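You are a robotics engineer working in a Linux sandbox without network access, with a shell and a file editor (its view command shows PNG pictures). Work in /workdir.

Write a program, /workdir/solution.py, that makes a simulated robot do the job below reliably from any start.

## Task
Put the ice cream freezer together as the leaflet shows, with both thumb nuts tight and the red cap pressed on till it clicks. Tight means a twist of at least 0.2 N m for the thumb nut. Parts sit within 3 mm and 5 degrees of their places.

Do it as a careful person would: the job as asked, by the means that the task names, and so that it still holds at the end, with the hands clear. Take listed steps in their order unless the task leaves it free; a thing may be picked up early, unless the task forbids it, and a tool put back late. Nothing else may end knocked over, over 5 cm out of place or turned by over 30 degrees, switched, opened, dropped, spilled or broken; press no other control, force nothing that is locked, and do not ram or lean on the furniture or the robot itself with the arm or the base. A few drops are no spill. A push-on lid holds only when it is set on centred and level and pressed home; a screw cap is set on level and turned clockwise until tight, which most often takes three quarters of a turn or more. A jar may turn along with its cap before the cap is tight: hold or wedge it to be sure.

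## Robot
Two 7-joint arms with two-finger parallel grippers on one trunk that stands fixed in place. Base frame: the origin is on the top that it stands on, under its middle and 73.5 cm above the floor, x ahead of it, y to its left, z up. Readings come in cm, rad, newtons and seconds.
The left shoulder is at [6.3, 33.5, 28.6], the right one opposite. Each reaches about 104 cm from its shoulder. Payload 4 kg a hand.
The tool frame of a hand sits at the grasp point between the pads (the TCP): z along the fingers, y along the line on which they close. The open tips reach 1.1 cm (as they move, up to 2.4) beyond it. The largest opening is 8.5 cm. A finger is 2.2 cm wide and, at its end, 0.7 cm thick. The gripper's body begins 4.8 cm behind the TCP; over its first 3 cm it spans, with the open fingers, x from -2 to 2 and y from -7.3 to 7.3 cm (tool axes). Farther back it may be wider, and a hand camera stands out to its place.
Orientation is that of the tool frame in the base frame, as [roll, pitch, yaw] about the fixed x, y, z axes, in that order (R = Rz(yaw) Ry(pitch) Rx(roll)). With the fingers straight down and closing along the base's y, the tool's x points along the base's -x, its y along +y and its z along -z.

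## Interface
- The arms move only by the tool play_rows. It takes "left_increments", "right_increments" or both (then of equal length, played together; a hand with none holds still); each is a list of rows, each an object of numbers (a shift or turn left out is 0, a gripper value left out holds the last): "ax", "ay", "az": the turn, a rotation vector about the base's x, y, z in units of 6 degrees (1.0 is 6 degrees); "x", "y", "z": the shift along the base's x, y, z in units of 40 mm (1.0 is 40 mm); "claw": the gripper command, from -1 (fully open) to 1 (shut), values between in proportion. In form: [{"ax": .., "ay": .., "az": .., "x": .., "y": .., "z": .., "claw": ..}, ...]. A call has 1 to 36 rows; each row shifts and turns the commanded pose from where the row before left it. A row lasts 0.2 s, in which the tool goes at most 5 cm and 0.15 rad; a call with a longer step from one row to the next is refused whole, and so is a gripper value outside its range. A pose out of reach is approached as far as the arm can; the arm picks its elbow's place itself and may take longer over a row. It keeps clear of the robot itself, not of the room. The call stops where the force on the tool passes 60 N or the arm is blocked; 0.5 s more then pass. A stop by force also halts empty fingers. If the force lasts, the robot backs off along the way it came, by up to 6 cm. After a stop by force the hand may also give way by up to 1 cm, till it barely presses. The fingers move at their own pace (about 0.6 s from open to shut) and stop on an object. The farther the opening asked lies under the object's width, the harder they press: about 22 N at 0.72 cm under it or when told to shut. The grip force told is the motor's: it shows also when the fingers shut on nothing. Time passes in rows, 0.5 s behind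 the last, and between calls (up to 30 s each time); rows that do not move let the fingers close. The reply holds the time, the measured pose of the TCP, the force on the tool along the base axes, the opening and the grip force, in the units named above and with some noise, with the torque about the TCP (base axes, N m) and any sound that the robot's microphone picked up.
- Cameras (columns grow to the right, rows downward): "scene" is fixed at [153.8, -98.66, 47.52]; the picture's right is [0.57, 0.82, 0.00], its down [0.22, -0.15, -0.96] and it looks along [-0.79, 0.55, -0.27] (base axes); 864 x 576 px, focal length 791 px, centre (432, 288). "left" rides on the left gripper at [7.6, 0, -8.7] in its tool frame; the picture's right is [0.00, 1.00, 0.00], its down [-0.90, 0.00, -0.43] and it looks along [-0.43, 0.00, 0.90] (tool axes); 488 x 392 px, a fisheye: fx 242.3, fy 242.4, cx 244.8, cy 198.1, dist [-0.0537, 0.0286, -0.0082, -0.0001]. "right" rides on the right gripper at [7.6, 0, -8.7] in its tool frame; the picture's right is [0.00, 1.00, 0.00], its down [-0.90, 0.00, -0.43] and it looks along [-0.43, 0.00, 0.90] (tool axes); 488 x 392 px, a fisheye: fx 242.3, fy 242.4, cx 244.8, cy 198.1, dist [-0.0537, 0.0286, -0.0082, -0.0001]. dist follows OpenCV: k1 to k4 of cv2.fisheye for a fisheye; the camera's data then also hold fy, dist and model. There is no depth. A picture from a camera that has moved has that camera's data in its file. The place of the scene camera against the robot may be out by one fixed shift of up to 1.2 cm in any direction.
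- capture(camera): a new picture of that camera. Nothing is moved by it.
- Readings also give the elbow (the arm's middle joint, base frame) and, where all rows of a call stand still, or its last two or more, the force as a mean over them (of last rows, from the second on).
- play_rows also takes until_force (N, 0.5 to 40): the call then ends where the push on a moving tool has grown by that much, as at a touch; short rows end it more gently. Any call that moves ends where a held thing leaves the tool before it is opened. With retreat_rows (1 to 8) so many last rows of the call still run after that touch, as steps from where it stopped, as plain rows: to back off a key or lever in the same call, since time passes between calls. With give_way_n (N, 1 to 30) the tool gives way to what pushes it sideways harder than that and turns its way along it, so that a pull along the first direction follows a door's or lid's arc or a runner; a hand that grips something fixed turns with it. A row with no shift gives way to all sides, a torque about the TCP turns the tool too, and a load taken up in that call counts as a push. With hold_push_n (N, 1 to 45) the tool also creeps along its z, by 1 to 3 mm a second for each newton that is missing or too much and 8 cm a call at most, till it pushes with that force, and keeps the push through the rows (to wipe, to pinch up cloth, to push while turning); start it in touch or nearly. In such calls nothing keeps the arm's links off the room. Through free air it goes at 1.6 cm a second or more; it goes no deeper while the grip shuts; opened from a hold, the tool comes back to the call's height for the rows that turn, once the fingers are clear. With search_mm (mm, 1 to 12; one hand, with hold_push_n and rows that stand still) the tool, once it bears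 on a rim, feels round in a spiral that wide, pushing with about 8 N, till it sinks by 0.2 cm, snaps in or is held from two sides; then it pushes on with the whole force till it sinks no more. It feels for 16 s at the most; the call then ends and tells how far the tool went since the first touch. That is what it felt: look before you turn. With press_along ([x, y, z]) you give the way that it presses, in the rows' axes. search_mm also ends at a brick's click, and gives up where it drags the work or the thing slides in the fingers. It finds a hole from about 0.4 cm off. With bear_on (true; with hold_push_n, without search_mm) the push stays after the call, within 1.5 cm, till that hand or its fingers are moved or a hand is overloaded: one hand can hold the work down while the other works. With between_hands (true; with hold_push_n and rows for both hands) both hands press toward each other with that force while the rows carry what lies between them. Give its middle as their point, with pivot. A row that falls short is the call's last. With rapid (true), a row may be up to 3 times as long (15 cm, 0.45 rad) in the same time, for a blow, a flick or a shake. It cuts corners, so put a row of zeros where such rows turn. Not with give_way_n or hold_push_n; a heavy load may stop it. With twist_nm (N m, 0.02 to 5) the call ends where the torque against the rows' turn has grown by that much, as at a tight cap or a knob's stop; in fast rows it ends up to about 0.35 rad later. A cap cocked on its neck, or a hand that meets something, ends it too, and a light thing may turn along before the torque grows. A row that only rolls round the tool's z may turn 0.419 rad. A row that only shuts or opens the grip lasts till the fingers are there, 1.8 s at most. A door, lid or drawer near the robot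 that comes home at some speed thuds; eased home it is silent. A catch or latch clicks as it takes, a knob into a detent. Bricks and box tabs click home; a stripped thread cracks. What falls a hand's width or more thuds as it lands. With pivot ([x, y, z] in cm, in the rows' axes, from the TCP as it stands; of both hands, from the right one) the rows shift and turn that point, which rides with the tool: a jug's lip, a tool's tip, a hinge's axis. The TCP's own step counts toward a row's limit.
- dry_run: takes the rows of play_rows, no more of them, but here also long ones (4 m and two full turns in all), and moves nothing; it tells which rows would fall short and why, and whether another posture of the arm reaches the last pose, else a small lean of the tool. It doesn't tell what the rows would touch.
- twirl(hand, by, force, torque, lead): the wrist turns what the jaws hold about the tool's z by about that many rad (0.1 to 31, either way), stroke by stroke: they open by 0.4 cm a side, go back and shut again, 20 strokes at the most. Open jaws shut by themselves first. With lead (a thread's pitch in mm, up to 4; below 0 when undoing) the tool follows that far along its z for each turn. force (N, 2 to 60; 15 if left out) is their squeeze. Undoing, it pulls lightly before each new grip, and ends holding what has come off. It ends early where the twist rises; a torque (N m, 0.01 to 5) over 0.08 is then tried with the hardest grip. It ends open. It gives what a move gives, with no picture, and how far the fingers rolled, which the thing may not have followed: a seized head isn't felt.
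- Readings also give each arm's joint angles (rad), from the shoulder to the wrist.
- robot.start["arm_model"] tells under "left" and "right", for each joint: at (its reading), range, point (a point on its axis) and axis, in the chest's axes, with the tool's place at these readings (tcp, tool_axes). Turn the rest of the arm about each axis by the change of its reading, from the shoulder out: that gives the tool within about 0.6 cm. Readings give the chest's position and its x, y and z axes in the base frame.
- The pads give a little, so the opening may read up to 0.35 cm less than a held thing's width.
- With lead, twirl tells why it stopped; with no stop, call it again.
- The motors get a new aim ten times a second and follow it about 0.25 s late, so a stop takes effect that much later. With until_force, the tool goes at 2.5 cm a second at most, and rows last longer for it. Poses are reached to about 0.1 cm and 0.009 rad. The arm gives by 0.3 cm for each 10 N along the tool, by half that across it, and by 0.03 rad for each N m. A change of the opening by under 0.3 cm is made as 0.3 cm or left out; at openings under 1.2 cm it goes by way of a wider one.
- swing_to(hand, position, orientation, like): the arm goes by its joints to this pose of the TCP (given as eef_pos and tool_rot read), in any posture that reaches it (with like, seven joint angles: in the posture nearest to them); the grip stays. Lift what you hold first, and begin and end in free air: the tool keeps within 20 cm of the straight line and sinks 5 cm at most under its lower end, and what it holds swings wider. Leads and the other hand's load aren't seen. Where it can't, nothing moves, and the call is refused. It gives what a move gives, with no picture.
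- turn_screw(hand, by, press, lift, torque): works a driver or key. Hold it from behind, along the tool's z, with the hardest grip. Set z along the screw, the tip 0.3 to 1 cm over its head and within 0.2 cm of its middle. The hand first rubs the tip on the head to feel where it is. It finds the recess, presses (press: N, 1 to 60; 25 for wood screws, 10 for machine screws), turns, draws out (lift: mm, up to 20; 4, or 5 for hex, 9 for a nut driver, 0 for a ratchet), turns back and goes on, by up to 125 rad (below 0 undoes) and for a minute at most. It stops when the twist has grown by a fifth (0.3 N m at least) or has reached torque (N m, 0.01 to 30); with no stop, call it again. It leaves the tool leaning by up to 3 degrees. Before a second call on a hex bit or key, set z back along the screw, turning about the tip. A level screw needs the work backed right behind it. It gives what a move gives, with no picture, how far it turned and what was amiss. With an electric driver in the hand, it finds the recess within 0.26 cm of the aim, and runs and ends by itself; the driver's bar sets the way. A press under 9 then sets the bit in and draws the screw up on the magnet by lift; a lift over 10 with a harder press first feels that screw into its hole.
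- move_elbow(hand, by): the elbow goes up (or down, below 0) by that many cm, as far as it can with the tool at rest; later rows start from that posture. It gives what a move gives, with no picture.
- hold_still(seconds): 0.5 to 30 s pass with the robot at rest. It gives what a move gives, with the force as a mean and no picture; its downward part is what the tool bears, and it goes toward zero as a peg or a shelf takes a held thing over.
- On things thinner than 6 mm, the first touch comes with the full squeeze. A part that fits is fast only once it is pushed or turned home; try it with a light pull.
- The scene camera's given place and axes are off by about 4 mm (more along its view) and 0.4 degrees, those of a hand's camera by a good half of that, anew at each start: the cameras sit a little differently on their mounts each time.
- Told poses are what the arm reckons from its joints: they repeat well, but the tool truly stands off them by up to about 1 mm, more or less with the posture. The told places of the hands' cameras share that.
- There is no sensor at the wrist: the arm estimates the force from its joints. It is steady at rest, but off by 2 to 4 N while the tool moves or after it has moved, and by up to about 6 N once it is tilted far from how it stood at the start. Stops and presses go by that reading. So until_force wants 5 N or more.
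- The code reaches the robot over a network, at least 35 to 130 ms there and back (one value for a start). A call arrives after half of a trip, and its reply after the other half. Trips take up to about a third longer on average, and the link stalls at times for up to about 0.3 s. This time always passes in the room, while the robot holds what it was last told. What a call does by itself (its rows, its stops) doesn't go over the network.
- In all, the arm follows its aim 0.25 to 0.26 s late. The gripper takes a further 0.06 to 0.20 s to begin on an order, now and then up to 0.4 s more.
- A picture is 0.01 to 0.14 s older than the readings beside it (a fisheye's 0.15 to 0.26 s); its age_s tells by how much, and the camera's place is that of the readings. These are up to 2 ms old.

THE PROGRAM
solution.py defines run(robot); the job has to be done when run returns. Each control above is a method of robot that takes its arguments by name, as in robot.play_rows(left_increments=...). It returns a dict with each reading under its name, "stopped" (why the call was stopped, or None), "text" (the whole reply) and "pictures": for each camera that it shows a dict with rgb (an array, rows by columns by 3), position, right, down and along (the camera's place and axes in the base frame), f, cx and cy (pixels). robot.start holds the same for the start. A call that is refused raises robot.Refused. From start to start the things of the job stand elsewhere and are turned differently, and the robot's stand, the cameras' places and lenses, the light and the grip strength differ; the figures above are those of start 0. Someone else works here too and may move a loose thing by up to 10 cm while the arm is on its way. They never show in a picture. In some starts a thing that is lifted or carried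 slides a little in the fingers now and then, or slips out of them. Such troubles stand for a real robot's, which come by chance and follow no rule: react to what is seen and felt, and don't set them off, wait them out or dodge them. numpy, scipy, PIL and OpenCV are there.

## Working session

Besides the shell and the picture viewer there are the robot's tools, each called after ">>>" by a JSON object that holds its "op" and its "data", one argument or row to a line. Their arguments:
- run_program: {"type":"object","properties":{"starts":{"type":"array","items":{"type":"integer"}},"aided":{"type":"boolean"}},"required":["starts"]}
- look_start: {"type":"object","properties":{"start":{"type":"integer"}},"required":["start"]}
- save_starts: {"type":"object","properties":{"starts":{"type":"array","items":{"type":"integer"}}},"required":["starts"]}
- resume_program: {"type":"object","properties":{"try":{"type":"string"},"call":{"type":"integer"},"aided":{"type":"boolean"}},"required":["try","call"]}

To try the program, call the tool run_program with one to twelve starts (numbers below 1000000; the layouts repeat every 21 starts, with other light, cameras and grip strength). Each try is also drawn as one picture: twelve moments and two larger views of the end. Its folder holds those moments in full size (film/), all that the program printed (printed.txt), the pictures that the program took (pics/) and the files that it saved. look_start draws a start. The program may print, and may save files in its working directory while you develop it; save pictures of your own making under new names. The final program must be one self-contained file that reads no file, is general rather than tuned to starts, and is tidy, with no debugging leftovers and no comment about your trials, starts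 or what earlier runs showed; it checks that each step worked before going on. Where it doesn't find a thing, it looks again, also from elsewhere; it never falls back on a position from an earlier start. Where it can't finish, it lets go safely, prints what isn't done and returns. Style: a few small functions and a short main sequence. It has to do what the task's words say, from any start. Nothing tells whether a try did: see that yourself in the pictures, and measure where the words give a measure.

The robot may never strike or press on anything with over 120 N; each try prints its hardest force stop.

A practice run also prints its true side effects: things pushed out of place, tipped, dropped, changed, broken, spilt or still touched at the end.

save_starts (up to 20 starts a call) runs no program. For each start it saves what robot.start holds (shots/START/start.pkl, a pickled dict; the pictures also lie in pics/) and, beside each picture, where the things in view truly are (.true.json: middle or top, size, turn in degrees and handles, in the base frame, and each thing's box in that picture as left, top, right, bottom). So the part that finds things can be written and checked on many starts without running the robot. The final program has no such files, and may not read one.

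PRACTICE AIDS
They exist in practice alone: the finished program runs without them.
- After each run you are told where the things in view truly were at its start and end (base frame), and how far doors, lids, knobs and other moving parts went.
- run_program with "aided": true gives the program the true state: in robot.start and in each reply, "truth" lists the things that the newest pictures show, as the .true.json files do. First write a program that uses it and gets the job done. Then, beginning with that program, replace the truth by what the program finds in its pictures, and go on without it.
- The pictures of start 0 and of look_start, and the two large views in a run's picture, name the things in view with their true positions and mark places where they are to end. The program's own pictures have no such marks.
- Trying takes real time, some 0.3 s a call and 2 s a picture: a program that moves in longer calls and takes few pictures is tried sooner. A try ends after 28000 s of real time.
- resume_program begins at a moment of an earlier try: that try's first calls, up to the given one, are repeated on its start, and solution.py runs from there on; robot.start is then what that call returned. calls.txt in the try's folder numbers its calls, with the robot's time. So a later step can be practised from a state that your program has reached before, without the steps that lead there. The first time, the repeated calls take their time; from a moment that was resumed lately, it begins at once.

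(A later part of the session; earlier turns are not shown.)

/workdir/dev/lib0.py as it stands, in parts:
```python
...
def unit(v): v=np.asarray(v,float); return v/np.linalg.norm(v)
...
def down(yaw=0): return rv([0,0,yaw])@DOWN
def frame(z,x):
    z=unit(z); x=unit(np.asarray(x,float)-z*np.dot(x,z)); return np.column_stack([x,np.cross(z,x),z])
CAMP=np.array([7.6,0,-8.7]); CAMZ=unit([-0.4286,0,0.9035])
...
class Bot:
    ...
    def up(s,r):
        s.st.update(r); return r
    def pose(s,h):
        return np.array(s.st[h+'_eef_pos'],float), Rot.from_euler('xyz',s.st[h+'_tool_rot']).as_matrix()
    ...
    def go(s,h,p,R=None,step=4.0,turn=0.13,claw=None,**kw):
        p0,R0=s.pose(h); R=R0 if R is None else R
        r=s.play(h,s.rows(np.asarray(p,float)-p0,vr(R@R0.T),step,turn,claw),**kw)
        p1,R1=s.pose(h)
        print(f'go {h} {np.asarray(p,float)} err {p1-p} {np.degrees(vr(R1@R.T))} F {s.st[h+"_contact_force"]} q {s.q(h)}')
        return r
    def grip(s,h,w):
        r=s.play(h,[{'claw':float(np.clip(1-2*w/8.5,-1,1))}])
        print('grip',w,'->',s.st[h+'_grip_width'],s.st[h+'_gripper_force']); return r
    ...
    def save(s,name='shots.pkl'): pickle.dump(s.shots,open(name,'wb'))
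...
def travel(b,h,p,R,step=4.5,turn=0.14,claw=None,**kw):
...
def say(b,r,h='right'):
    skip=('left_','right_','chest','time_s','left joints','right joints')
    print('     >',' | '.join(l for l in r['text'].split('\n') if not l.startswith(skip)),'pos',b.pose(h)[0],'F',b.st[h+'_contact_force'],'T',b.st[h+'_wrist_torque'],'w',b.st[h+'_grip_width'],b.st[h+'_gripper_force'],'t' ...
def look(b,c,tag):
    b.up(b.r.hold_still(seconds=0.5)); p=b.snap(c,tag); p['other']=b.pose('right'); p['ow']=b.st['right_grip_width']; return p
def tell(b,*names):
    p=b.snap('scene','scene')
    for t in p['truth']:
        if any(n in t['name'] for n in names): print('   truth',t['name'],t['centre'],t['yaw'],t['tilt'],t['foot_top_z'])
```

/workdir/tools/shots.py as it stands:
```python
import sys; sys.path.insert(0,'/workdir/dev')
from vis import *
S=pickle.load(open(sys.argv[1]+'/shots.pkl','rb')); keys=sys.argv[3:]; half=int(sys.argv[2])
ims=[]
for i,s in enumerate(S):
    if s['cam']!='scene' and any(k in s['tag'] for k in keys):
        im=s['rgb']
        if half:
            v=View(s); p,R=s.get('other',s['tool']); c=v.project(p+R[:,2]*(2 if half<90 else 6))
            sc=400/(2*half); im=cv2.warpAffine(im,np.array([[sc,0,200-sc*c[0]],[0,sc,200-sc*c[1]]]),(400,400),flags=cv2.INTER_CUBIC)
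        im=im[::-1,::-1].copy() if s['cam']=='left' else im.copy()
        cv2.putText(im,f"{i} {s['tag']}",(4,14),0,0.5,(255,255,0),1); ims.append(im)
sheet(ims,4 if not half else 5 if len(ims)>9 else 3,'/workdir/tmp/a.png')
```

```bash
cd /workdir; cut -c1-330 runs/011_start30/printed.txt | head -70; python tools/shots.py runs/011_start30 0 bridge nut
```

```text
dict_keys(['stopped', 'text', 'time_s', 'left_eef_pos', 'left_tool_rot', 'left_contact_force', 'left_wrist_torque', 'left_grip_width', 'left_gripper_force', 'left_joint angles', 'left_elbow', 'right_eef_pos', 'right_tool_rot', 'right_contact_force', 'right_wrist_torque', 'right_grip_width', 'right_gripper_force', 'right_joint an
go right [ 51.18 -17.09  30.  ] err [0.01 0.01 0.03] [0. 0. 0.] F [-1.3, -1.2, -3.7] q [ 0.32  0.42 -0.03  1.35  0.01  1.38 -0.34]
grip 5 -> 4.96 0.0
travel right [ 66.  -19.6  30. ] err [-0.13  0.05 -0.06] [-0.06  0.19 -0.03] F [-0.9, -0.8, -0.8] q [ 0.23  0.8   0.03  0.68 -0.02  1.67 -0.38] plan [ 0.25  0.8   0.11  0.68 -0.08  1.67 -0.36]
no IK [ 76.8 -19.6  14. ]
go right [ 76.8 -19.6   7.2] err [0.06 0.06 0.05] [-0.07  0.13 -0.03] F [-1.7, 0.3, -0.1] q [ 0.19  1.32  0.04  0.28 -0.04  1.54 -0.35]
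go right [ 76.8 -19.6   4.2] err [ 0.01  0.01 -0.06] [-0.07  0.13  0.09] F [-0.9, -0.3, -0.5] q [ 0.19  1.33  0.04  0.35 -0.04  1.46 -0.35]
go right [ 76.8 -19.6   4.2] err [-0.07 -0.09 -0.05] [ 0.29 -0.22 -0.03] F [-0.7, 0.2, -1.3] q [ 0.19  1.31  0.04  0.4  -0.04  1.43 -0.35]
grip 0 -> 3.2 23.7
     >  pos [ 76.74 -19.67   4.19] F [-1.2, 0.5, -2.7] T [-0.01, -0.12, -0.07] w 3.2 23.7 t 157.0
go right [ 76.8 -19.6   7.2] err [ 0.01 -0.02 -0.03] [ 0.   -0.12  0.03] F [-0.9, -0.8, -3.8] q [ 0.19  1.31  0.04  0.31 -0.04  1.52 -0.35]
go right [ 76.8 -19.6  14. ] err [-0.22  0.04 -0.04] [-0.1  -0.39  0.09] F [-0.8, -0.5, -4.0] q [ 0.19  1.33  0.15  0.04 -0.15  1.77 -0.36]
     >  pos [ 76.6  -19.56  13.96] F [-1.8, -0.8, -4.1] T [0.16, -0.35, -0.22] w 3.2 24.2 t 162.5
travel right [ 66.   -19.56  32.  ] err [0.24 0.02 0.08] [ 0.    0.41 -0.06] F [-1.3, 0.6, -3.4] q [ 0.28  0.82  0.23  0.57 -0.17  1.76 -0.34] plan [ 0.25  0.8   0.11  0.61 -0.08  1.73 -0.37]
travel right [45.21 -1.84 39.9 ] err [-0.01 -0.04  0.  ] [0.19 0.14 0.22] F [-1.3, 0.1, -3.2] q [ 0.86  0.47  0.38  0.96 -0.17  1.73 -1.63] plan [ 0.62  0.47 -0.1   0.95  0.05  1.72 -1.79]
travel right [45.21 -1.84 39.9 ] err [-0.02 -0.01  0.01] [-0.25 -0.18 -0.16] F [-1.0, -1.7, -4.2] q [ 0.56  0.44  0.26  1.1  -0.54  1.68 -1.23] plan [ 0.27  0.46 -0.25  1.08 -0.33  1.61 -1.37]
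travel right [45.21 -1.84 39.9 ] err [-0.05  0.04 -0.04] [-0.19  0.16 -0.11] F [-2.1, -0.4, -4.2] q [ 0.7   0.47  0.06  0.95 -0.02  1.73 -0.17] plan [ 0.7   0.47  0.05  0.95 -0.02  1.72 -0.17]
travel right [45.21 -1.84 39.9 ] err [-0.01  0.01 -0.03] [0.01 0.11 0.46] F [-0.4, -0.8, -3.2] q [ 0.79  0.46  0.23  0.96 -0.1   1.72 -0.77] plan [ 0.78  0.46  0.21  0.97 -0.09  1.72 -0.79]
travel right [ 51.2 -17.1  27.2] err [-0.06 -0.05 -0.01] [ 0.09 -0.23 -0.29] F [-0.7, 0.4, -3.5] q [ 0.48  0.43  0.22  1.43 -0.1   1.29 -0.26] plan [ 0.39  0.43  0.08  1.42 -0.03  1.29 -0.31]
go right [ 51.2 -17.1  27.2] err [0.04 0.04 0.04] [-0.03 -0.23  0.11] F [-0.1, 0.0, -3.9] q [ 0.48  0.43  0.22  1.42 -0.09  1.29 -0.25]
   stopped: stopped in row 9 (right hand): the force on the tool changed by as much as was asked; the commanded pose now lies on the row's line, as far along as the tool got
go right [ 51.2 -17.1  18.7] err [0.09 0.05 5.52] [-0.03 -0.23  0.11] F [-1.1, 1.1, -3.3] q [ 0.48  0.46  0.21  1.48 -0.1   1.21 -0.25]
     > stopped in row 9 (right hand): the force on the tool changed by as much as was asked; the commanded pose now lies on the row's line, as far along as the tool got pos [ 51.29 -17.05  24.22] F [-1.1, 1.1, -3.3] T [0.0, -0.28, 0.05] w 3.2 23.8 t 181.8
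grip 5 -> 4.96 0.1
go right [ 51.25 -17.09  32.27] err [-0.08  0.03 -0.03] [ 0.   -0.11 -0.11] F [-0.9, -0.6, -1.7] q [ 0.47  0.41  0.21  1.29 -0.09  1.45 -0.26]
   truth pine freezer tub [51.0, -17.1, 10.0] 0.0 0 [1.2, 18.8]
   truth cream can [51.0, -17.1, 8.7] 1.0 0 [2.6, 14.8]
   truth dasher [50.9, -17.1, 12.1] 0.0 0 [3.0, 21.2]
   truth can lid [51.0, -17.0, 15.2] 76.0 0 [14.0, 16.3]
   truth top bridge [51.7, -17.0, 22.0] -180.0 17 [17.6, 26.4]
go right [ 51.18 -17.04  32.19] err [-0.01  0.    0.  ] [0. 0. 0.] F [-1.1, -0.7, -1.8] q [ 0.47  0.41  0.21  1.29 -0.09  1.45 -0.26]
grip 4 -> 3.97 0.1
travel right [ 63.3 -34.7  30. ] err [0.14 0.03 0.02] [-0.03  0.11 -0.23] F [-1.7, -0.6, -1.6] q [ 0.07  0.67  0.24  0.93 -0.15  1.56  0.12] plan [-0.03  0.66  0.    0.93 -0.    1.55  0.03]
travel right [ 63.3 -34.7  30. ] err [-0.02  0.02 -0.06] [-0.03  0.11 -0.23] F [-1.6, -0.7, -1.7] q [ 0.07  0.67  0.24  0.94 -0.15  1.55  0.12] plan [-0.03  0.66  0.    0.93 -0.    1.55  0.03]
go right [ 63.3 -34.7   7. ] err [-0.05 -0.05 -0.02] [ 0.02 -0.23  0.11] F [-0.4, 0.8, -1.7] q [ 0.08  0.85  0.22  1.35 -0.2   0.96  0.18]
go right [ 63.3 -34.7   4. ] err [-0.06  0.   -0.06] [-0.03 -0.11 -0.11] F [-0.3, -0.2, -0.2] q [ 0.08  0.9   0.21  1.37 -0.21  0.9   0.18]
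go right [ 63.3 -34.7   4. ] err [-0.05  0.    0.09] [-0.03 -0.23 -0.11] F [0.0, 0.7, -0.3] q [ 0.08  0.9   0.21  1.37 -0.21  0.9   0.18]
grip 0 -> 2.8 24.2
     >  pos [ 63.29 -34.7    4.12] F [0.8, 0.5, 0.4] T [-0.1, 0.02, -0.02] w 2.8 24.2 t 198.5
go right [ 63.3 -34.7   7. ] err [ 0.07 -0.01 -0.01] [-0.32  0.23  0.29] F [-1.4, 0.0, -4.2] q [ 0.09  0.86  0.22  1.33 -0.19  0.97  0.17]
go right [ 63.3 -34.7  30. ] err [-0.04 -0.07 -0.02] [ 0.03 -0.17 -0.17] F [-2.0, 0.9, -1.6] q [ 0.07  0.66  0.24  0.95 -0.14  1.54  0.12]
     >  pos [ 63.28 -34.73  29.92] F [-2.0, 1.2, -1.4] T [-0.09, -0.42, -0.01] w 2.8 23.5 t 203.7
travel right [ 63.28 -34.73  32.  ] err [-0.02  0.01 -0.07] [0. 0. 0.] F [-2.2, 0.6, -3.9] q [ 0.07  0.66  0.24  0.89 -0.14  1.61  0.11] plan [-0.03  0.66  0.    0.88 -0.    1.6   0.03]
travel right [42.88  2.56 37.43] err [0.   0.03 0.04] [-0.02  0.29 -0.01] F [-0.5, 0.0, -1.9] q [ 0.96  0.5   0.38  0.99 -0.19  1.68 -1.72] plan [ 0.72  0.5  -0.08  0.99  0.04  1.66 -1.87]
travel right [42.88  2.56 37.43] err [ 0.   -0.06  0.08] [-0.14 -0.07 -0.15] F [0.6, -4.2, -3.8] q [ 0.41  0.49  0.18  1.36 -0.92  1.59 -0.9 ] plan [ 0.35  0.49  0.1   1.35 -0.89  1.57 -0.91]
travel right [42.88  2.56 37.43] err [0.01 0.17 0.08] [-0.18  0.03  0.12] F [-0.3, -1.4, -2.6] q [ 0.82  0.5   0.1   0.98 -0.05  1.67 -0.25] plan [ 0.8   0.49  0.08  0.99 -0.04  1.66 -0.25]
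travel right [42.88  2.56 37.43] err [ 0.03  0.01 -0.06] [-0.13 -0.06  0.11] F [-2.4, 1.2, -3.5] q [ 0.87  0.49  0.2   1.   -0.09  1.66 -0.7 ] plan [ 0.86  0.49  0.19  1.   -0.09  1.66 -0.71]
travel right [ 61.1 -17.1  25. ] err [ 0.04 -0.06 -0.06] [-0.03 -0.23 -0.  ] F [-1.9, 1.2, -2.3] q [ 0.4   0.68  0.24  1.08 -0.15  1.4  -0.18] plan [ 0.32  0.68  0.08  1.07 -0.05  1.4  -0.25]
go right [ 61.1 -17.1  25. ] err [-0.05  0.01  0.07] [ 0.32  0.11 -0.  ] F [-1.3, 0.5, -1.7] q [ 0.39  0.68  0.24  1.07 -0.16  1.41 -0.18]
   stopped: stopped in row 10 (right hand): the force on the tool changed by as much as was asked; the commanded pose now lies on the row's line, as far along as the tool got
go right [ 61.1 -17.1  19.5] err [0.18 0.02 2.24] [-0.38 -0.11 -0.  ] F [-1.9, 0.5, -2.3] q [ 0.4   0.7   0.24  1.14 -0.15  1.32 -0.18]
     > stopped in row 10 (right hand): the force on the tool changed by as much as was asked; the commanded pose now lies on the row's line, as far along as the tool got pos [ 61.28 -17.08  21.74] F [-1.9, 0.5, -2.3] T [0.06, -0.36, 0.15] w 2.8 24.5 t 223.4
     > heard: thud | fingers rolled: 2.967 | strokes: 2 | stopped: the grip shut on nothing pos [ 61.01 -17.26  21.93] F [-1.4, 1.6, -3.0] T [-0.22, -0.28, 0.08] w 0.0 19.6 t 245.2
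   truth pine freezer tub [51.0, -17.0, 10.0] 0.0 0 [1.2, 18.8]
   truth top bridge [51.7, -17.3, 22.0] -179.0 21 [17.3, 26.8]
   truth thumb nut [48.4, -36.9, 2.0] 162.0 0 [1.2, 2.7]
   truth thumb nut [78.0, -12.7, 2.5] 171.0 90 [0.7, 4.3]
     > fingers rolled: 0.0 | strokes: 0 | stopped: the jaws are shut, and hold nothing pos [ 61.01 -17.26  21.93] F [-1.4, 1.6, -3.0] T [-0.23, -0.28, 0.08] w 0.0 18.8 t 248.4
   truth pine freezer tub [51.0, -17.0, 10.0] 0.0 0 [1.2, 18.8]
   truth top bridge [51.7, -17.3, 22.0] -179.0 21 [17.3, 26.8]
   truth thumb nut [48.4, -36.9, 2.0] 162.0 0 [1.2, 2.7]
   truth thumb nut [78.0, -12.7, 2.5] 171.0 90 [0.7, 4.3]
     > fingers rolled: 0.0 | strokes: 0 | stopped: the jaws are shut, and hold nothing pos [ 61.01 -17.26  21.93] F [-1.4, 1.6, -3.0] T [-0.23, -0.27, 0.08] w 0.0 19.9 t 251.8
   truth pine freezer tub [51.0, -17.0, 10.0] 0.0 0 [1.2, 18.8]
   truth top bridge [51.7, -17.3, 22.0] -179.0 21 [17.3, 26.8]
   truth thumb nut [48.4, -36.9, 2.0] 162.0 0 [1.2, 2.7]
   truth thumb nut [78.0, -12.7, 2.5] 171.0 90 [0.7, 4.3]
     > fingers rolled: 0.0 | strokes: 0 | stopped: the jaws are shut, and hold nothing pos [ 61.01 -17.26  21.93] F [-1.5, 1.6, -2.9] T [-0.22, -0.28, 0.08] w 0.0 19.6 t 255.0
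   truth pine freezer tub [51.0, -17.0, 10.0] 0.0 0 [1.2, 18.8]
   truth top bridge [51.7, -17.3, 22.0] -179.0 21 [17.3, 26.8]
```

View /workdir/tmp/a.png

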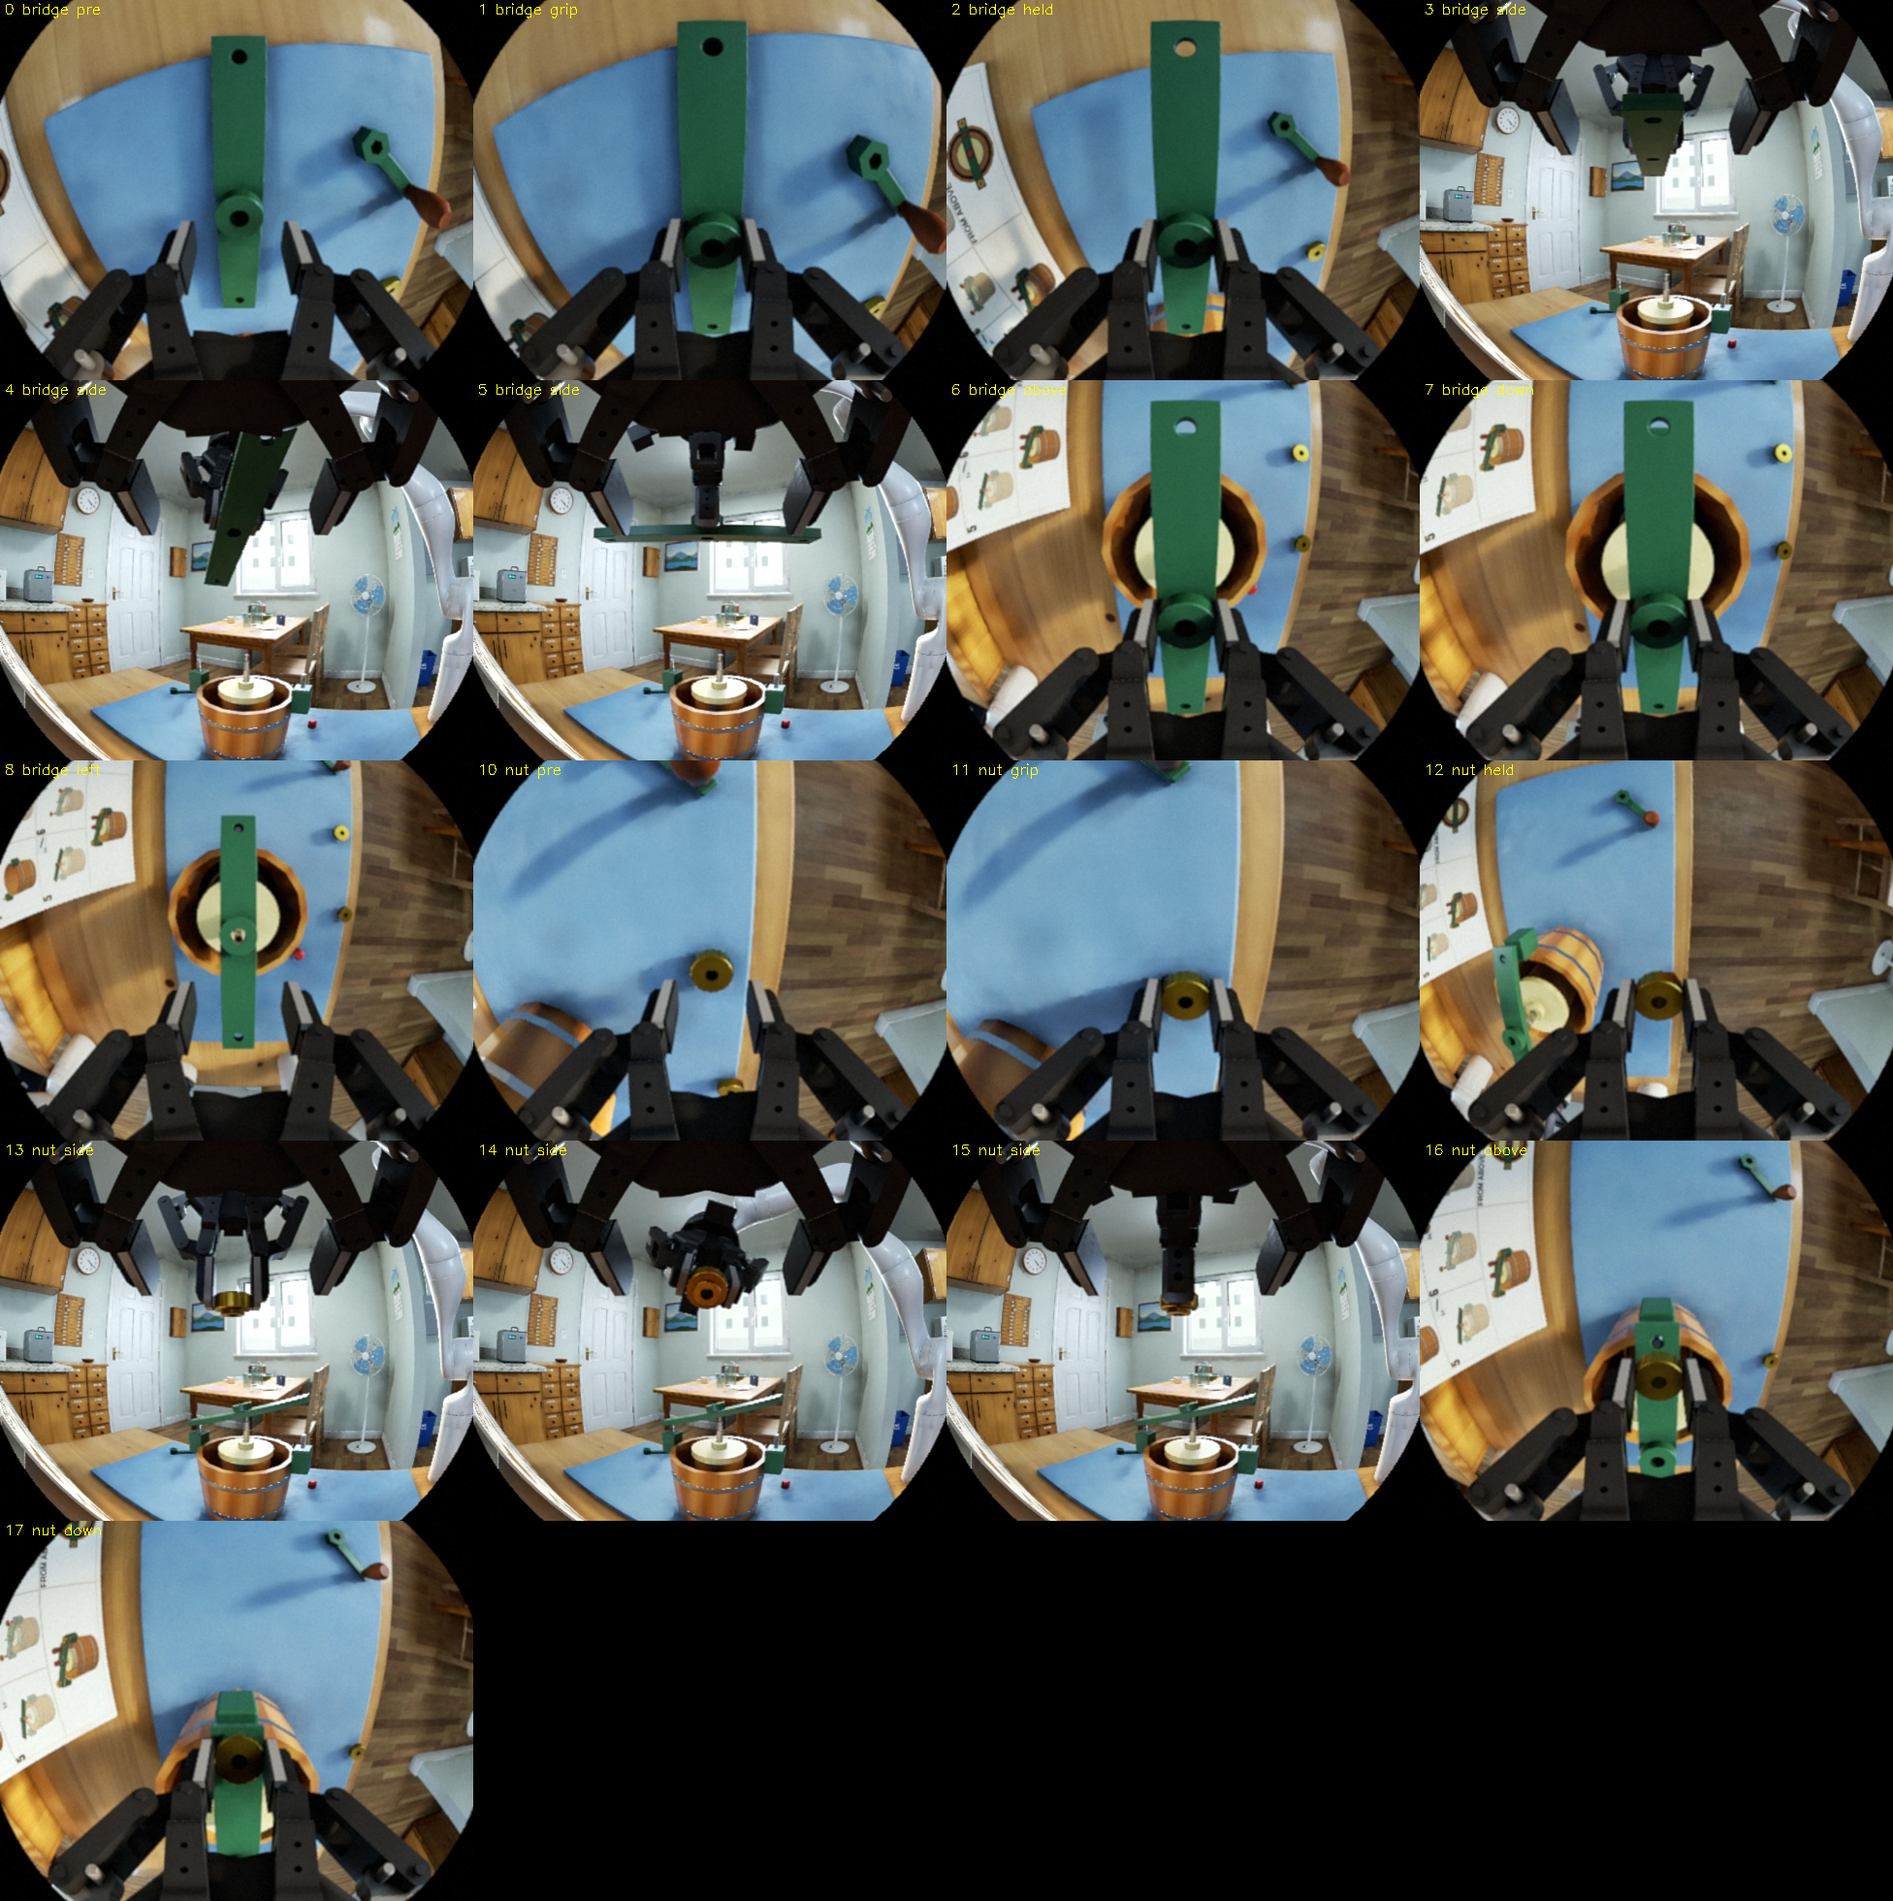

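```bash
cd /workdir; python tools/shots.py runs/011_start30 45 "nut side" "bridge side" "nut held" "nut pre"; cat runs/011_start30/calls.txt | sed -n 135,160p | cut -c1-160
```

```text
135 164.6 s play_rows
136 166.6 s play_rows
137 167.6 s hold_still
138 167.7 s capture
139 169.1 s play_rows
140 170.2 s hold_still
141 170.2 s capture
142 173.0 s play_rows
143 174.3 s hold_still
144 174.4 s capture
145 176.0 s play_rows
146 177.5 s play_rows
147 178.3 s play_rows
148 179.4 s hold_still
149 179.5 s capture
150 181.8 s play_rows
151 182.9 s hold_still
152 182.9 s capture
153 183.9 s play_rows
154 184.9 s play_rows
155 186.0 s hold_still
156 186.1 s capture
157 186.1 s capture
158 186.9 s play_rows
159 187.9 s play_rows
160 190.3 s play_rows
```

View /workdir/tmp/a.png

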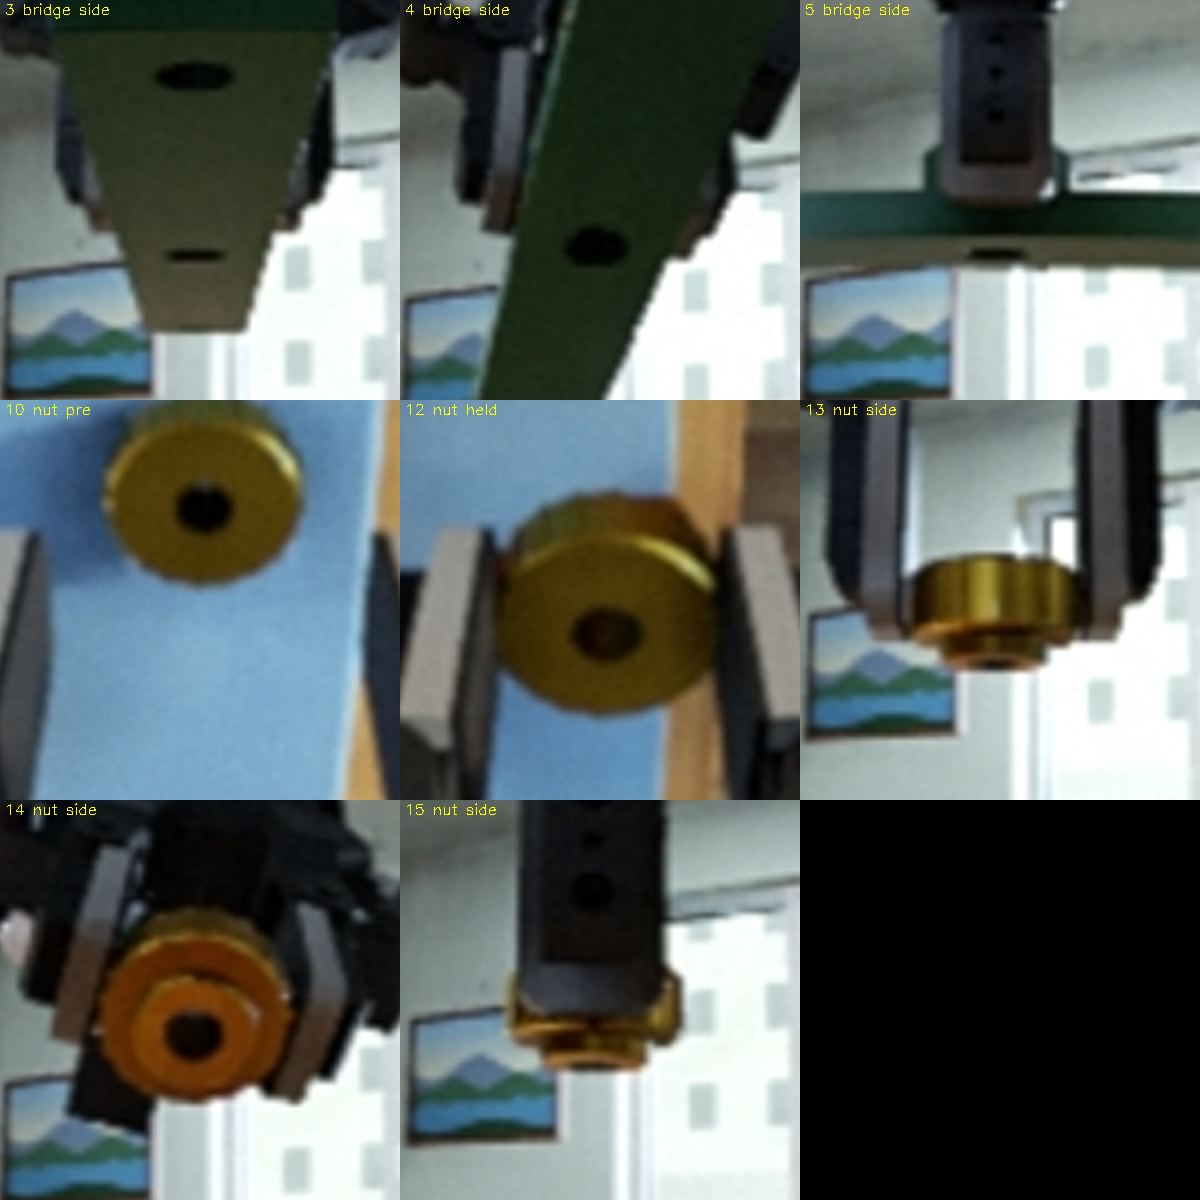

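```bash
cd /workdir; cat >> dev/lib0.py <<'EOF'
def now(b,name,i=0):
    r=b.r.capture(camera='scene'); t=[t for t in r['truth'] if name in t['name']]
    return t[i]
def still(b,h,n,**kw):
    r=b.up(b.r.play_rows(**{h+'_increments':[{'x':0.0}]*n},**kw)); say(b,r,h); return r
EOF
cat > solution.py <<'EOF'
import sys; sys.path.insert(0,'/workdir/dev')
from lib0 import *
def run(robot):
    b=Bot(robot); h='right'
    b.up(robot.hold_still(seconds=0.5))
    Rl=frame([0.45,-0.85,-0.35],[0,0,-1]); pl=np.array([40,8,36.])
    cam=pl+Rl@CAMP; lk=Rl@CAMZ; hz=unit(lk*[1,1,0]); side=np.cross([0,0,1],hz)
    tub=np.array([51.2,-17.1,0]); Z=np.array([0,0,1.])
    def pick(name,p,R,w,safe=30):
        p0=b.pose(h)[0]; b.go(h,[p0[0],p0[1],max(p0[2],safe)])
        b.grip(h,w); travel(b,h,[min(p[0],66),p[1],safe],R); travel(b,h,[p[0],p[1],safe if p[0]<66 else 14],R); b.go(h,p+3*Z,R); look(b,h,name+' pre'); b.go(h,p,R,step=1,until_force=8); b.go(h,p,R)
        say(b,b.grip(h,0)); look(b,h,name+' grip'); b.go(h,p+3*Z,R,step=1); b.go(h,[p[0],p[1],safe if p[0]<66 else 14],R); look(b,h,name+' held'); say(b,b.st)
    def leave(name,w,*names):
        b.grip(h,w); p,R=b.pose(h); b.go(h,p+8*Z); look(b,h,name+' left'); tell(b,*names)
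    try:
        R=down(np.pi)
        tell(b,'dasher','tub','bridge')
        p=b.pose(h)[0]
        say(b,b.go(h,[p[0]+0.15,p[1],23.5],R,step=0.3,until_force=5)); tell(b,'dasher','tub','bridge')
        for i in range(3):
            still(b,h,3,hold_push_n=10,search_mm=5); tell(b,'dasher','tub','bridge'); look(b,h,'search')
            if b.pose(h)[0][2]<19.5: break
        leave('bridge',5,'dasher','can','tub','lid','bridge')
        tub=np.array(now(b,'tub')['centre'])*[1,1,0]
        pick('nut',np.array([63.3,-34.7,4.0]),R,4,30)
        travel(b,h,tub+[9.9,0,25.0],R); b.go(h,tub+[9.9,0,23.0],R); look(b,h,'nut above'); tell(b,'nut','tub')
        say(b,b.go(h,tub+[9.9,0,20.0],R,step=0.3,until_force=5)); look(b,h,'nut down'); tell(b,'nut','tub')
    except Exception as e: print(repr(e))
    b.save()
EOF
```

```text
(no output)
```

>>> {"op": "resume_program", "data": {
  "try": "011_start30",
  "call": 149,
  "aided": true
}}

```text
start 30: the program ran to its end; ended at 267 s after 47 calls; force stops 0; side effects: churn nut1 is still touched; picture: runs/012_start30/film.png
truly, at the start (base frame, cm): pine freezer tub middle [51.2, -17.1, 10.0], turned 0.0 degrees; cream can middle [32.2, -20.7, 7.3], turned 0.0 degrees; dasher middle [29.6, -9.6, 10.3], turned -29.0 degrees; can lid middle [30.9, -32.6, 2.4], turned 75.0 degrees; top bridge middle [76.8, -19.6, 2.3], turned 170.0 degrees; freezer crank middle [77.9, -31.7, 4.1], turned -134.0 degrees; thumb nut middle [48.4, -36.9, 2.0], turned 162.0 degrees; thumb nut middle [63.3, -34.7, 2.0], turned 159.0 degrees; crank cap middle [40.1, -28.6, 2.1], turned -119.0 degrees; leaflet middle [75.1, 11.9, 13.3], turned 1.0 degrees
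truly, at the end (base frame, cm): pine freezer tub middle [51.0, -17.0, 10.0], turned 0.0 degrees; cream can middle [50.9, -17.0, 8.7], turned 1.0 degrees; dasher middle [50.9, -16.9, 12.1], turned -1.0 degrees; can lid middle [50.9, -17.0, 15.2], turned 56.0 degrees; top bridge middle [51.7, -17.0, 22.0], turned -180.0 degrees; freezer crank middle [77.9, -31.7, 4.1], turned -134.0 degrees; thumb nut middle [48.4, -36.9, 2.0], turned 162.0 degrees; thumb nut middle [60.9, -17.0, 20.1], turned 158.0 degrees; crank cap middle [40.1, -28.5, 2.1], turned -119.0 degrees; blue pastry board middle [51.2, -21.1, 0.6], turned 0.0 degrees; leaflet middle [75.1, 11.9, 13.3], turned 1.0 degrees; green cutting board middle [51.0, -11.5, -14.5], turned 0.0 degrees
0.08] [0.02 0.23 0.11] F [-3.8, -0.2, -1.1] q [ 0.07  0.67  0.22  0.93 -0.13  1.56  0.11] plan [-0.03  0.66  0.    0.93 -0.    1.55  0.03]
travel right [ 63.3 -34.7  30. ] err [ 0.04 -0.06 -0.03] [-0.32 -0.11  0.11] F [-2.9, -0.3, -1.5] q [ 0.07  0.66  0.22  0.94 -0.13  1.55  0.11] plan [-0.03  0.66  0.    0.93 -0.    1.55  0.03]
go right [ 63.3 -34.7   7. ] err [-0.01 -0.01 -0.07] [ 0.38 -0.17 -0.4 ] F [-1.8, 0.2, -1.1] q [ 0.07  0.85  0.19  1.35 -0.19  0.95  0.16]
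go right [ 63.3 -34.7   4. ] err [ 0.05  0.   -0.05] [ 0.02  0.23 -0.23] F [-0.7, 0.8, -1.8] q [ 0.07  0.9   0.19  1.35 -0.19  0.91  0.16]
go right [ 63.3 -34.7   4. ] err [0.04 0.   0.06] [-0.03  0.17  0.29] F [-0.9, 0.4, -2.2] q [ 0.07  0.9   0.19  1.35 -0.18  0.91  0.17]
grip 0 -> 2.8 23.8
     >  pos [ 63.32 -34.7    4.03] F [-0.9, 0.5, -2.0] T [-0.05, -0.27, -0.1] w 2.8 23.8 t 254.6
go right [ 63.3 -34.7   7. ] err [-0.05  0.01  0.05] [-0.09  0.11 -0.23] F [-0.5, -0.1, -3.8] q [ 0.07  0.85  0.19  1.34 -0.18  0.96  0.15]
go right [ 63.3 -34.7  30. ] err [0.01 0.   0.04] [ 0.02 -0.52  0.17] F [-0.5, 0.1, -3.3] q [ 0.06  0.66  0.21  0.95 -0.13  1.54  0.11]
     >  pos [ 63.31 -34.71  29.99] F [-0.6, 0.0, -3.5] T [0.14, -0.19, -0.04] w 2.8 23.4 t 259.9
travel right [ 60.9 -17.   25. ] err [-0.02  0.05 -0.02] [ 0.03 -0.   -0.11] F [-2.0, -0.1, -3.2] q [ 0.38  0.67  0.21  1.08 -0.13  1.4  -0.2 ] plan [ 0.32  0.67  0.08  1.08 -0.05  1.39 -0.25]
go right [ 60.9 -17.   23. ] err [ 0.09 -0.04 -0.01] [ 0.03 -0.   -0.11] F [-1.7, 0.5, -0.6] q [ 0.38  0.69  0.21  1.12 -0.14  1.35 -0.19]
   truth pine freezer tub [51.0, -17.0, 10.0] 0.0 0 [1.2, 18.8]
   truth thumb nut [48.4, -36.9, 2.0] 162.0 0 [1.2, 2.7]
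   truth thumb nut [60.9, -17.1, 20.9] 158.0 0 [20.1, 21.6]
   stopped: stopped in row 6 (right hand): the force on the tool changed by as much as was asked; the commanded pose now lies on the row's line, as far along as the tool got
go right [ 60.9 -17.   20. ] err [ 0.06 -0.02  2.03] [ 0.03  0.11 -0.11] F [-2.2, 0.1, -1.0] q [ 0.38  0.69  0.21  1.14 -0.14  1.32 -0.19]
     > stopped in row 6 (right hand): the force on the tool changed by as much as was asked; the commanded pose now lies on the row's line, as far along as the tool got pos [ 60.96 -17.02  22.03] F [-2.2, 0.1, -1.0] T [0.07, -0.41, -0.04] w 2.8 24.0 t 265.4
   truth pine freezer tub [51.0, -17.0, 10.0] 0.0 0 [1.2, 18.8]
   truth thumb nut [48.4, -36.9, 2.0] 162.0 0 [1.2, 2.7]
   truth thumb nut [60.9, -17.0, 20.1] 158.0 9 [19.1, 21.1]
```

```bash
cd /workdir; cut -c1-500 runs/012_start30/printed.txt | head -70
```

```text
   truth pine freezer tub [51.0, -17.1, 10.0] 0.0 0 [1.2, 18.8]
   truth dasher [50.9, -17.1, 12.1] 0.0 0 [3.0, 21.2]
   truth top bridge [51.2, -17.1, 25.3] -180.0 0 [24.2, 26.5]
   stopped: stopped in row 13 (right hand): the force on the tool changed by as much as was asked; the commanded pose now lies on the row's line, as far along as the tool got
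go right [ 51.37 -17.07  23.5 ] err [ 0.02 -0.04  0.67] [0.03 0.57 0.11] F [-1.8, 0.0, -2.9] q [ 0.47  0.47  0.21  1.47 -0.1   1.23 -0.24]
     > stopped in row 13 (right hand): the force on the tool changed by as much as was asked; the commanded pose now lies on the row's line, as far along as the tool got pos [ 51.39 -17.11  24.17] F [-1.8, 0.0, -2.9] T [0.15, -0.32, 0.05] w 3.2 23.4 t 183.7
   truth pine freezer tub [51.0, -17.1, 10.0] 0.0 0 [1.2, 18.8]
   truth dasher [50.9, -17.1, 12.1] 0.0 0 [3.0, 21.2]
   truth top bridge [51.4, -17.1, 22.3] -180.0 1 [21.1, 23.4]
     > the right tool went since the first touch: [0.24, 0.49, 0.09] pos [ 51.65 -16.58  24.28] F [-1.5, -2.3, 2.9] T [0.08, -0.07, 0.02] w 3.2 23.8 t 201.0
   truth pine freezer tub [51.0, -17.0, 10.0] 0.0 0 [1.2, 18.8]
   truth dasher [51.0, -16.8, 12.2] -1.0 2 [2.9, 21.4]
   truth top bridge [51.7, -16.6, 22.4] -180.0 0 [21.3, 23.4]
     > the right tool went since the first touch: [-0.5, -0.06, 0.0] pos [ 51.15 -16.66  24.26] F [0.9, -0.4, 4.3] T [-0.03, -0.22, -0.03] w 3.2 24.2 t 219.0
   truth pine freezer tub [51.0, -17.0, 10.0] 0.0 0 [1.2, 18.8]
   truth dasher [50.8, -16.8, 12.2] -1.0 1 [3.0, 21.4]
   truth top bridge [51.2, -16.7, 22.3] -180.0 0 [21.2, 23.5]
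     > the right tool went since the first touch: [0.33, -0.41, -0.01] pos [ 51.41 -17.05  24.25] F [-2.5, 3.0, 2.6] T [-0.24, -0.4, 0.04] w 3.2 23.6 t 237.1
   truth pine freezer tub [51.0, -17.0, 10.0] 0.0 0 [1.2, 18.8]
   truth dasher [50.9, -17.1, 12.2] -1.0 1 [3.0, 21.4]
   truth top bridge [51.4, -17.1, 22.3] -180.0 0 [21.3, 23.4]
grip 5 -> 4.99 0.1
go right [ 51.41 -17.05  32.28] err [-0.08 -0.18 -0.43] [-0.3 -0.   0. ] F [-1.3, 1.0, -2.8] q [ 0.45  0.41  0.19  1.3  -0.08  1.44 -0.27]
   truth pine freezer tub [51.0, -17.0, 10.0] 0.0 0 [1.2, 18.8]
   truth cream can [50.9, -17.0, 8.7] 1.0 0 [2.6, 14.8]
   truth dasher [50.9, -16.9, 12.1] -1.0 0 [3.0, 21.2]
   truth can lid [50.9, -17.0, 15.2] 56.0 0 [14.0, 16.3]
   truth top bridge [51.6, -17.1, 22.1] -180.0 16 [17.9, 26.2]
go right [ 51.31 -17.25  31.8 ] err [-0.01  0.    0.01] [0. 0. 0.] F [-1.3, 1.0, -2.6] q [ 0.45  0.41  0.19  1.3  -0.08  1.44 -0.26]
grip 4 -> 3.97 0.0
travel right [ 63.3 -34.7  30. ] err [0.01 0.08 0.08] [0.02 0.23 0.11] F [-3.8, -0.2, -1.1] q [ 0.07  0.67  0.22  0.93 -0.13  1.56  0.11] plan [-0.03  0.66  0.    0.93 -0.    1.55  0.03]
travel right [ 63.3 -34.7  30. ] err [ 0.04 -0.06 -0.03] [-0.32 -0.11  0.11] F [-2.9, -0.3, -1.5] q [ 0.07  0.66  0.22  0.94 -0.13  1.55  0.11] plan [-0.03  0.66  0.    0.93 -0.    1.55  0.03]
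go right [ 63.3 -34.7   7. ] err [-0.01 -0.01 -0.07] [ 0.38 -0.17 -0.4 ] F [-1.8, 0.2, -1.1] q [ 0.07  0.85  0.19  1.35 -0.19  0.95  0.16]
go right [ 63.3 -34.7   4. ] err [ 0.05  0.   -0.05] [ 0.02  0.23 -0.23] F [-0.7, 0.8, -1.8] q [ 0.07  0.9   0.19  1.35 -0.19  0.91  0.16]
go right [ 63.3 -34.7   4. ] err [0.04 0.   0.06] [-0.03  0.17  0.29] F [-0.9, 0.4, -2.2] q [ 0.07  0.9   0.19  1.35 -0.18  0.91  0.17]
grip 0 -> 2.8 23.8
     >  pos [ 63.32 -34.7    4.03] F [-0.9, 0.5, -2.0] T [-0.05, -0.27, -0.1] w 2.8 23.8 t 254.6
go right [ 63.3 -34.7   7. ] err [-0.05  0.01  0.05] [-0.09  0.11 -0.23] F [-0.5, -0.1, -3.8] q [ 0.07  0.85  0.19  1.34 -0.18  0.96  0.15]
go right [ 63.3 -34.7  30. ] err [0.01 0.   0.04] [ 0.02 -0.52  0.17] F [-0.5, 0.1, -3.3] q [ 0.06  0.66  0.21  0.95 -0.13  1.54  0.11]
     >  pos [ 63.31 -34.71  29.99] F [-0.6, 0.0, -3.5] T [0.14, -0.19, -0.04] w 2.8 23.4 t 259.9
travel right [ 60.9 -17.   25. ] err [-0.02  0.05 -0.02] [ 0.03 -0.   -0.11] F [-2.0, -0.1, -3.2] q [ 0.38  0.67  0.21  1.08 -0.13  1.4  -0.2 ] plan [ 0.32  0.67  0.08  1.08 -0.05  1.39 -0.25]
go right [ 60.9 -17.   23. ] err [ 0.09 -0.04 -0.01] [ 0.03 -0.   -0.11] F [-1.7, 0.5, -0.6] q [ 0.38  0.69  0.21  1.12 -0.14  1.35 -0.19]
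   truth pine freezer tub [51.0, -17.0, 10.0] 0.0 0 [1.2, 18.8]
   truth thumb nut [48.4, -36.9, 2.0] 162.0 0 [1.2, 2.7]
   truth thumb nut [60.9, -17.1, 20.9] 158.0 0 [20.1, 21.6]
   stopped: stopped in row 6 (right hand): the force on the tool changed by as much as was asked; the commanded pose now lies on the row's line, as far along as the tool got
go right [ 60.9 -17.   20. ] err [ 0.06 -0.02  2.03] [ 0.03  0.11 -0.11] F [-2.2, 0.1, -1.0] q [ 0.38  0.69  0.21  1.14 -0.14  1.32 -0.19]
     > stopped in row 6 (right hand): the force on the tool changed by as much as was asked; the commanded pose now lies on the row's line, as far along as the tool got pos [ 60.96 -17.02  22.03] F [-2.2, 0.1, -1.0] T [0.07, -0.41, -0.04] w 2.8 24.0 t 265.4
   truth pine freezer tub [51.0, -17.0, 10.0] 0.0 0 [1.2, 18.8]
   truth thumb nut [48.4, -36.9, 2.0] 162.0 0 [1.2, 2.7]
   truth thumb nut [60.9, -17.0, 20.1] 158.0 9 [19.1, 21.1]
```

```bash
cd /workdir; cat > solution.py <<'EOF'
import sys; sys.path.insert(0,'/workdir/dev')
from lib0 import *
def run(robot):
    b=Bot(robot); h='right'
    b.up(robot.hold_still(seconds=0.5))
    Z=np.array([0,0,1.]); XY=np.array([1,1,0.])
    C=lambda n,i=0: np.array(now(b,n,i)['centre'])
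    def pick(name,p,R,w,safe=30):
        p0=b.pose(h)[0]; b.go(h,[p0[0],p0[1],max(p0[2],safe)])
        b.grip(h,w); travel(b,h,[min(p[0],66),p[1],safe],R); travel(b,h,[p[0],p[1],safe if p[0]<66 else 14],R); b.go(h,p+3*Z,R); look(b,h,name+' pre'); b.go(h,p,R,step=1,until_force=8); b.go(h,p,R)
        say(b,b.grip(h,0)); look(b,h,name+' grip'); b.go(h,p+3*Z,R,step=1); b.go(h,[p[0],p[1],safe if p[0]<66 else 14],R); look(b,h,name+' held'); say(b,b.st)
    def leave(name,w,*names):
        b.grip(h,w); p,R=b.pose(h); b.go(h,p+8*Z); look(b,h,name+' left'); tell(b,*names)
    try:
        R=down(np.pi)
        tell(b,'dasher','tub','bridge')
        p=b.pose(h)[0]+(C('dasher')-C('bridge'))*XY
        b.go(h,[p[0],p[1],25],R)
        say(b,b.go(h,[p[0],p[1],18.5],R,step=0.3,until_force=5)); tell(b,'dasher','tub','bridge'); look(b,h,'bridge down')
        if b.pose(h)[0][2]>19.6:
            say(b,b.go(h,[p[0],p[1],18.5],R,step=0.3,until_force=10)); tell(b,'dasher','tub','bridge'); look(b,h,'bridge down')
        if b.pose(h)[0][2]>19.6: raise Exception('stuck')
        leave('bridge',5,'dasher','can','tub','lid','bridge')
        tub=C('tub')*XY
        pick('nut',np.array([63.3,-34.7,4.0]),R,4,30)
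        travel(b,h,tub+[9.9,0,25.0],R); b.go(h,tub+[9.9,0,23.0],R); look(b,h,'nut above'); tell(b,'nut','tub')
        say(b,b.go(h,tub+[9.9,0,19.5],R,step=0.3,until_force=5)); look(b,h,'nut down'); tell(b,'nut','tub')
    except Exception as e: print(repr(e))
    b.save()
EOF
```

```text
(no output)
```

>>> {"op": "resume_program", "data": {
  "try": "011_start30",
  "call": 149,
  "aided": true
}}

```text
start 30: the program ran to its end; ended at 189 s after 13 calls; force stops 0; side effects: churn bridge is still touched; picture: runs/013_start30/film.png
truly, at the start (base frame, cm): pine freezer tub middle [51.2, -17.1, 10.0], turned 0.0 degrees; cream can middle [32.2, -20.7, 7.3], turned 0.0 degrees; dasher middle [29.6, -9.6, 10.3], turned -29.0 degrees; can lid middle [30.9, -32.6, 2.4], turned 75.0 degrees; top bridge middle [76.8, -19.6, 2.3], turned 170.0 degrees; freezer crank middle [77.9, -31.7, 4.1], turned -134.0 degrees; thumb nut middle [48.4, -36.9, 2.0], turned 162.0 degrees; thumb nut middle [63.3, -34.7, 2.0], turned 159.0 degrees; crank cap middle [40.1, -28.6, 2.1], turned -119.0 degrees; leaflet middle [75.1, 11.9, 13.3], turned 1.0 degrees
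truly, at the end (base frame, cm): pine freezer tub middle [51.0, -17.1, 10.0], turned 0.0 degrees; cream can middle [51.0, -17.1, 8.7], turned 1.0 degrees; dasher middle [50.9, -17.1, 12.1], turned 0.0 degrees; can lid middle [51.0, -17.1, 15.2], turned 76.0 degrees; top bridge middle [51.0, -17.1, 19.6], turned 180.0 degrees; freezer crank middle [77.9, -31.7, 4.1], turned -134.0 degrees; thumb nut middle [48.4, -36.9, 2.0], turned 162.0 degrees; thumb nut middle [63.3, -34.7, 2.0], turned 159.0 degrees; crank cap middle [40.1, -28.6, 2.1], turned -119.0 degrees; blue pastry board middle [51.2, -21.1, 0.6], turned 0.0 degrees; green cutting board middle [51.0, -11.5, -14.5], turned 0.0 degrees; leaflet middle [75.1, 11.9, 13.3], turned 1.0 degrees
   truth pine freezer tub [51.0, -17.1, 10.0] 0.0 0 [1.2, 18.8]
   truth dasher [50.9, -17.1, 12.1] 0.0 0 [3.0, 21.2]
   truth top bridge [51.2, -17.1, 25.3] -180.0 0 [24.2, 26.5]
go right [ 50.91 -17.07  25.  ] err [0.05 0.02 0.03] [-0.03  0.52  0.11] F [-0.8, 0.3, -3.8] q [ 0.48  0.45  0.21  1.47 -0.1   1.24 -0.25]
   stopped: stopped in row 14 (right hand): the force on the tool changed by as much as was asked; the commanded pose now lies on the row's line, as far along as the tool got
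go right [ 50.91 -17.07  18.5 ] err [0.07 0.05 3.02] [-0.02 -0.11 -0.29] F [-0.8, -0.9, -3.6] q [ 0.48  0.48  0.21  1.54 -0.1   1.13 -0.25]
     > stopped in row 14 (right hand): the force on the tool changed by as much as was asked; the commanded pose now lies on the row's line, as far along as the tool got pos [ 50.98 -17.02  21.52] F [-0.8, -0.9, -3.6] T [0.2, -0.19, 0.19] w 3.2 23.7 t 185.0
   truth pine freezer tub [51.0, -17.1, 10.0] 0.0 0 [1.2, 18.8]
   truth dasher [50.9, -17.1, 12.1] 0.0 0 [3.0, 21.2]
   truth top bridge [51.0, -17.0, 19.6] 180.0 1 [18.4, 20.8]
   stopped: stopped in row 4 (right hand): the force on the tool changed by as much as was asked; the commanded pose now lies on the row's line, as far along as the tool got
go right [ 50.91 -17.07  18.5 ] err [0.1  0.05 3.02] [-0.02  0.   -0.29] F [-0.5, -1.0, -5.1] q [ 0.48  0.48  0.21  1.54 -0.1   1.13 -0.25]
     > stopped in row 4 (right hand): the force on the tool changed by as much as was asked; the commanded pose now lies on the row's line, as far along as the tool got pos [ 51.01 -17.02  21.52] F [-0.5, -1.0, -5.1] T [0.23, -0.15, 0.12] w 3.2 23.9 t 187.5
   truth pine freezer tub [51.0, -17.1, 10.0] 0.0 0 [1.2, 18.8]
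   truth dasher [50.9, -17.1, 12.1] 0.0 0 [3.0, 21.2]
   truth top bridge [51.0, -17.0, 19.6] 180.0 1 [18.4, 20.7]
Exception('stuck')
```

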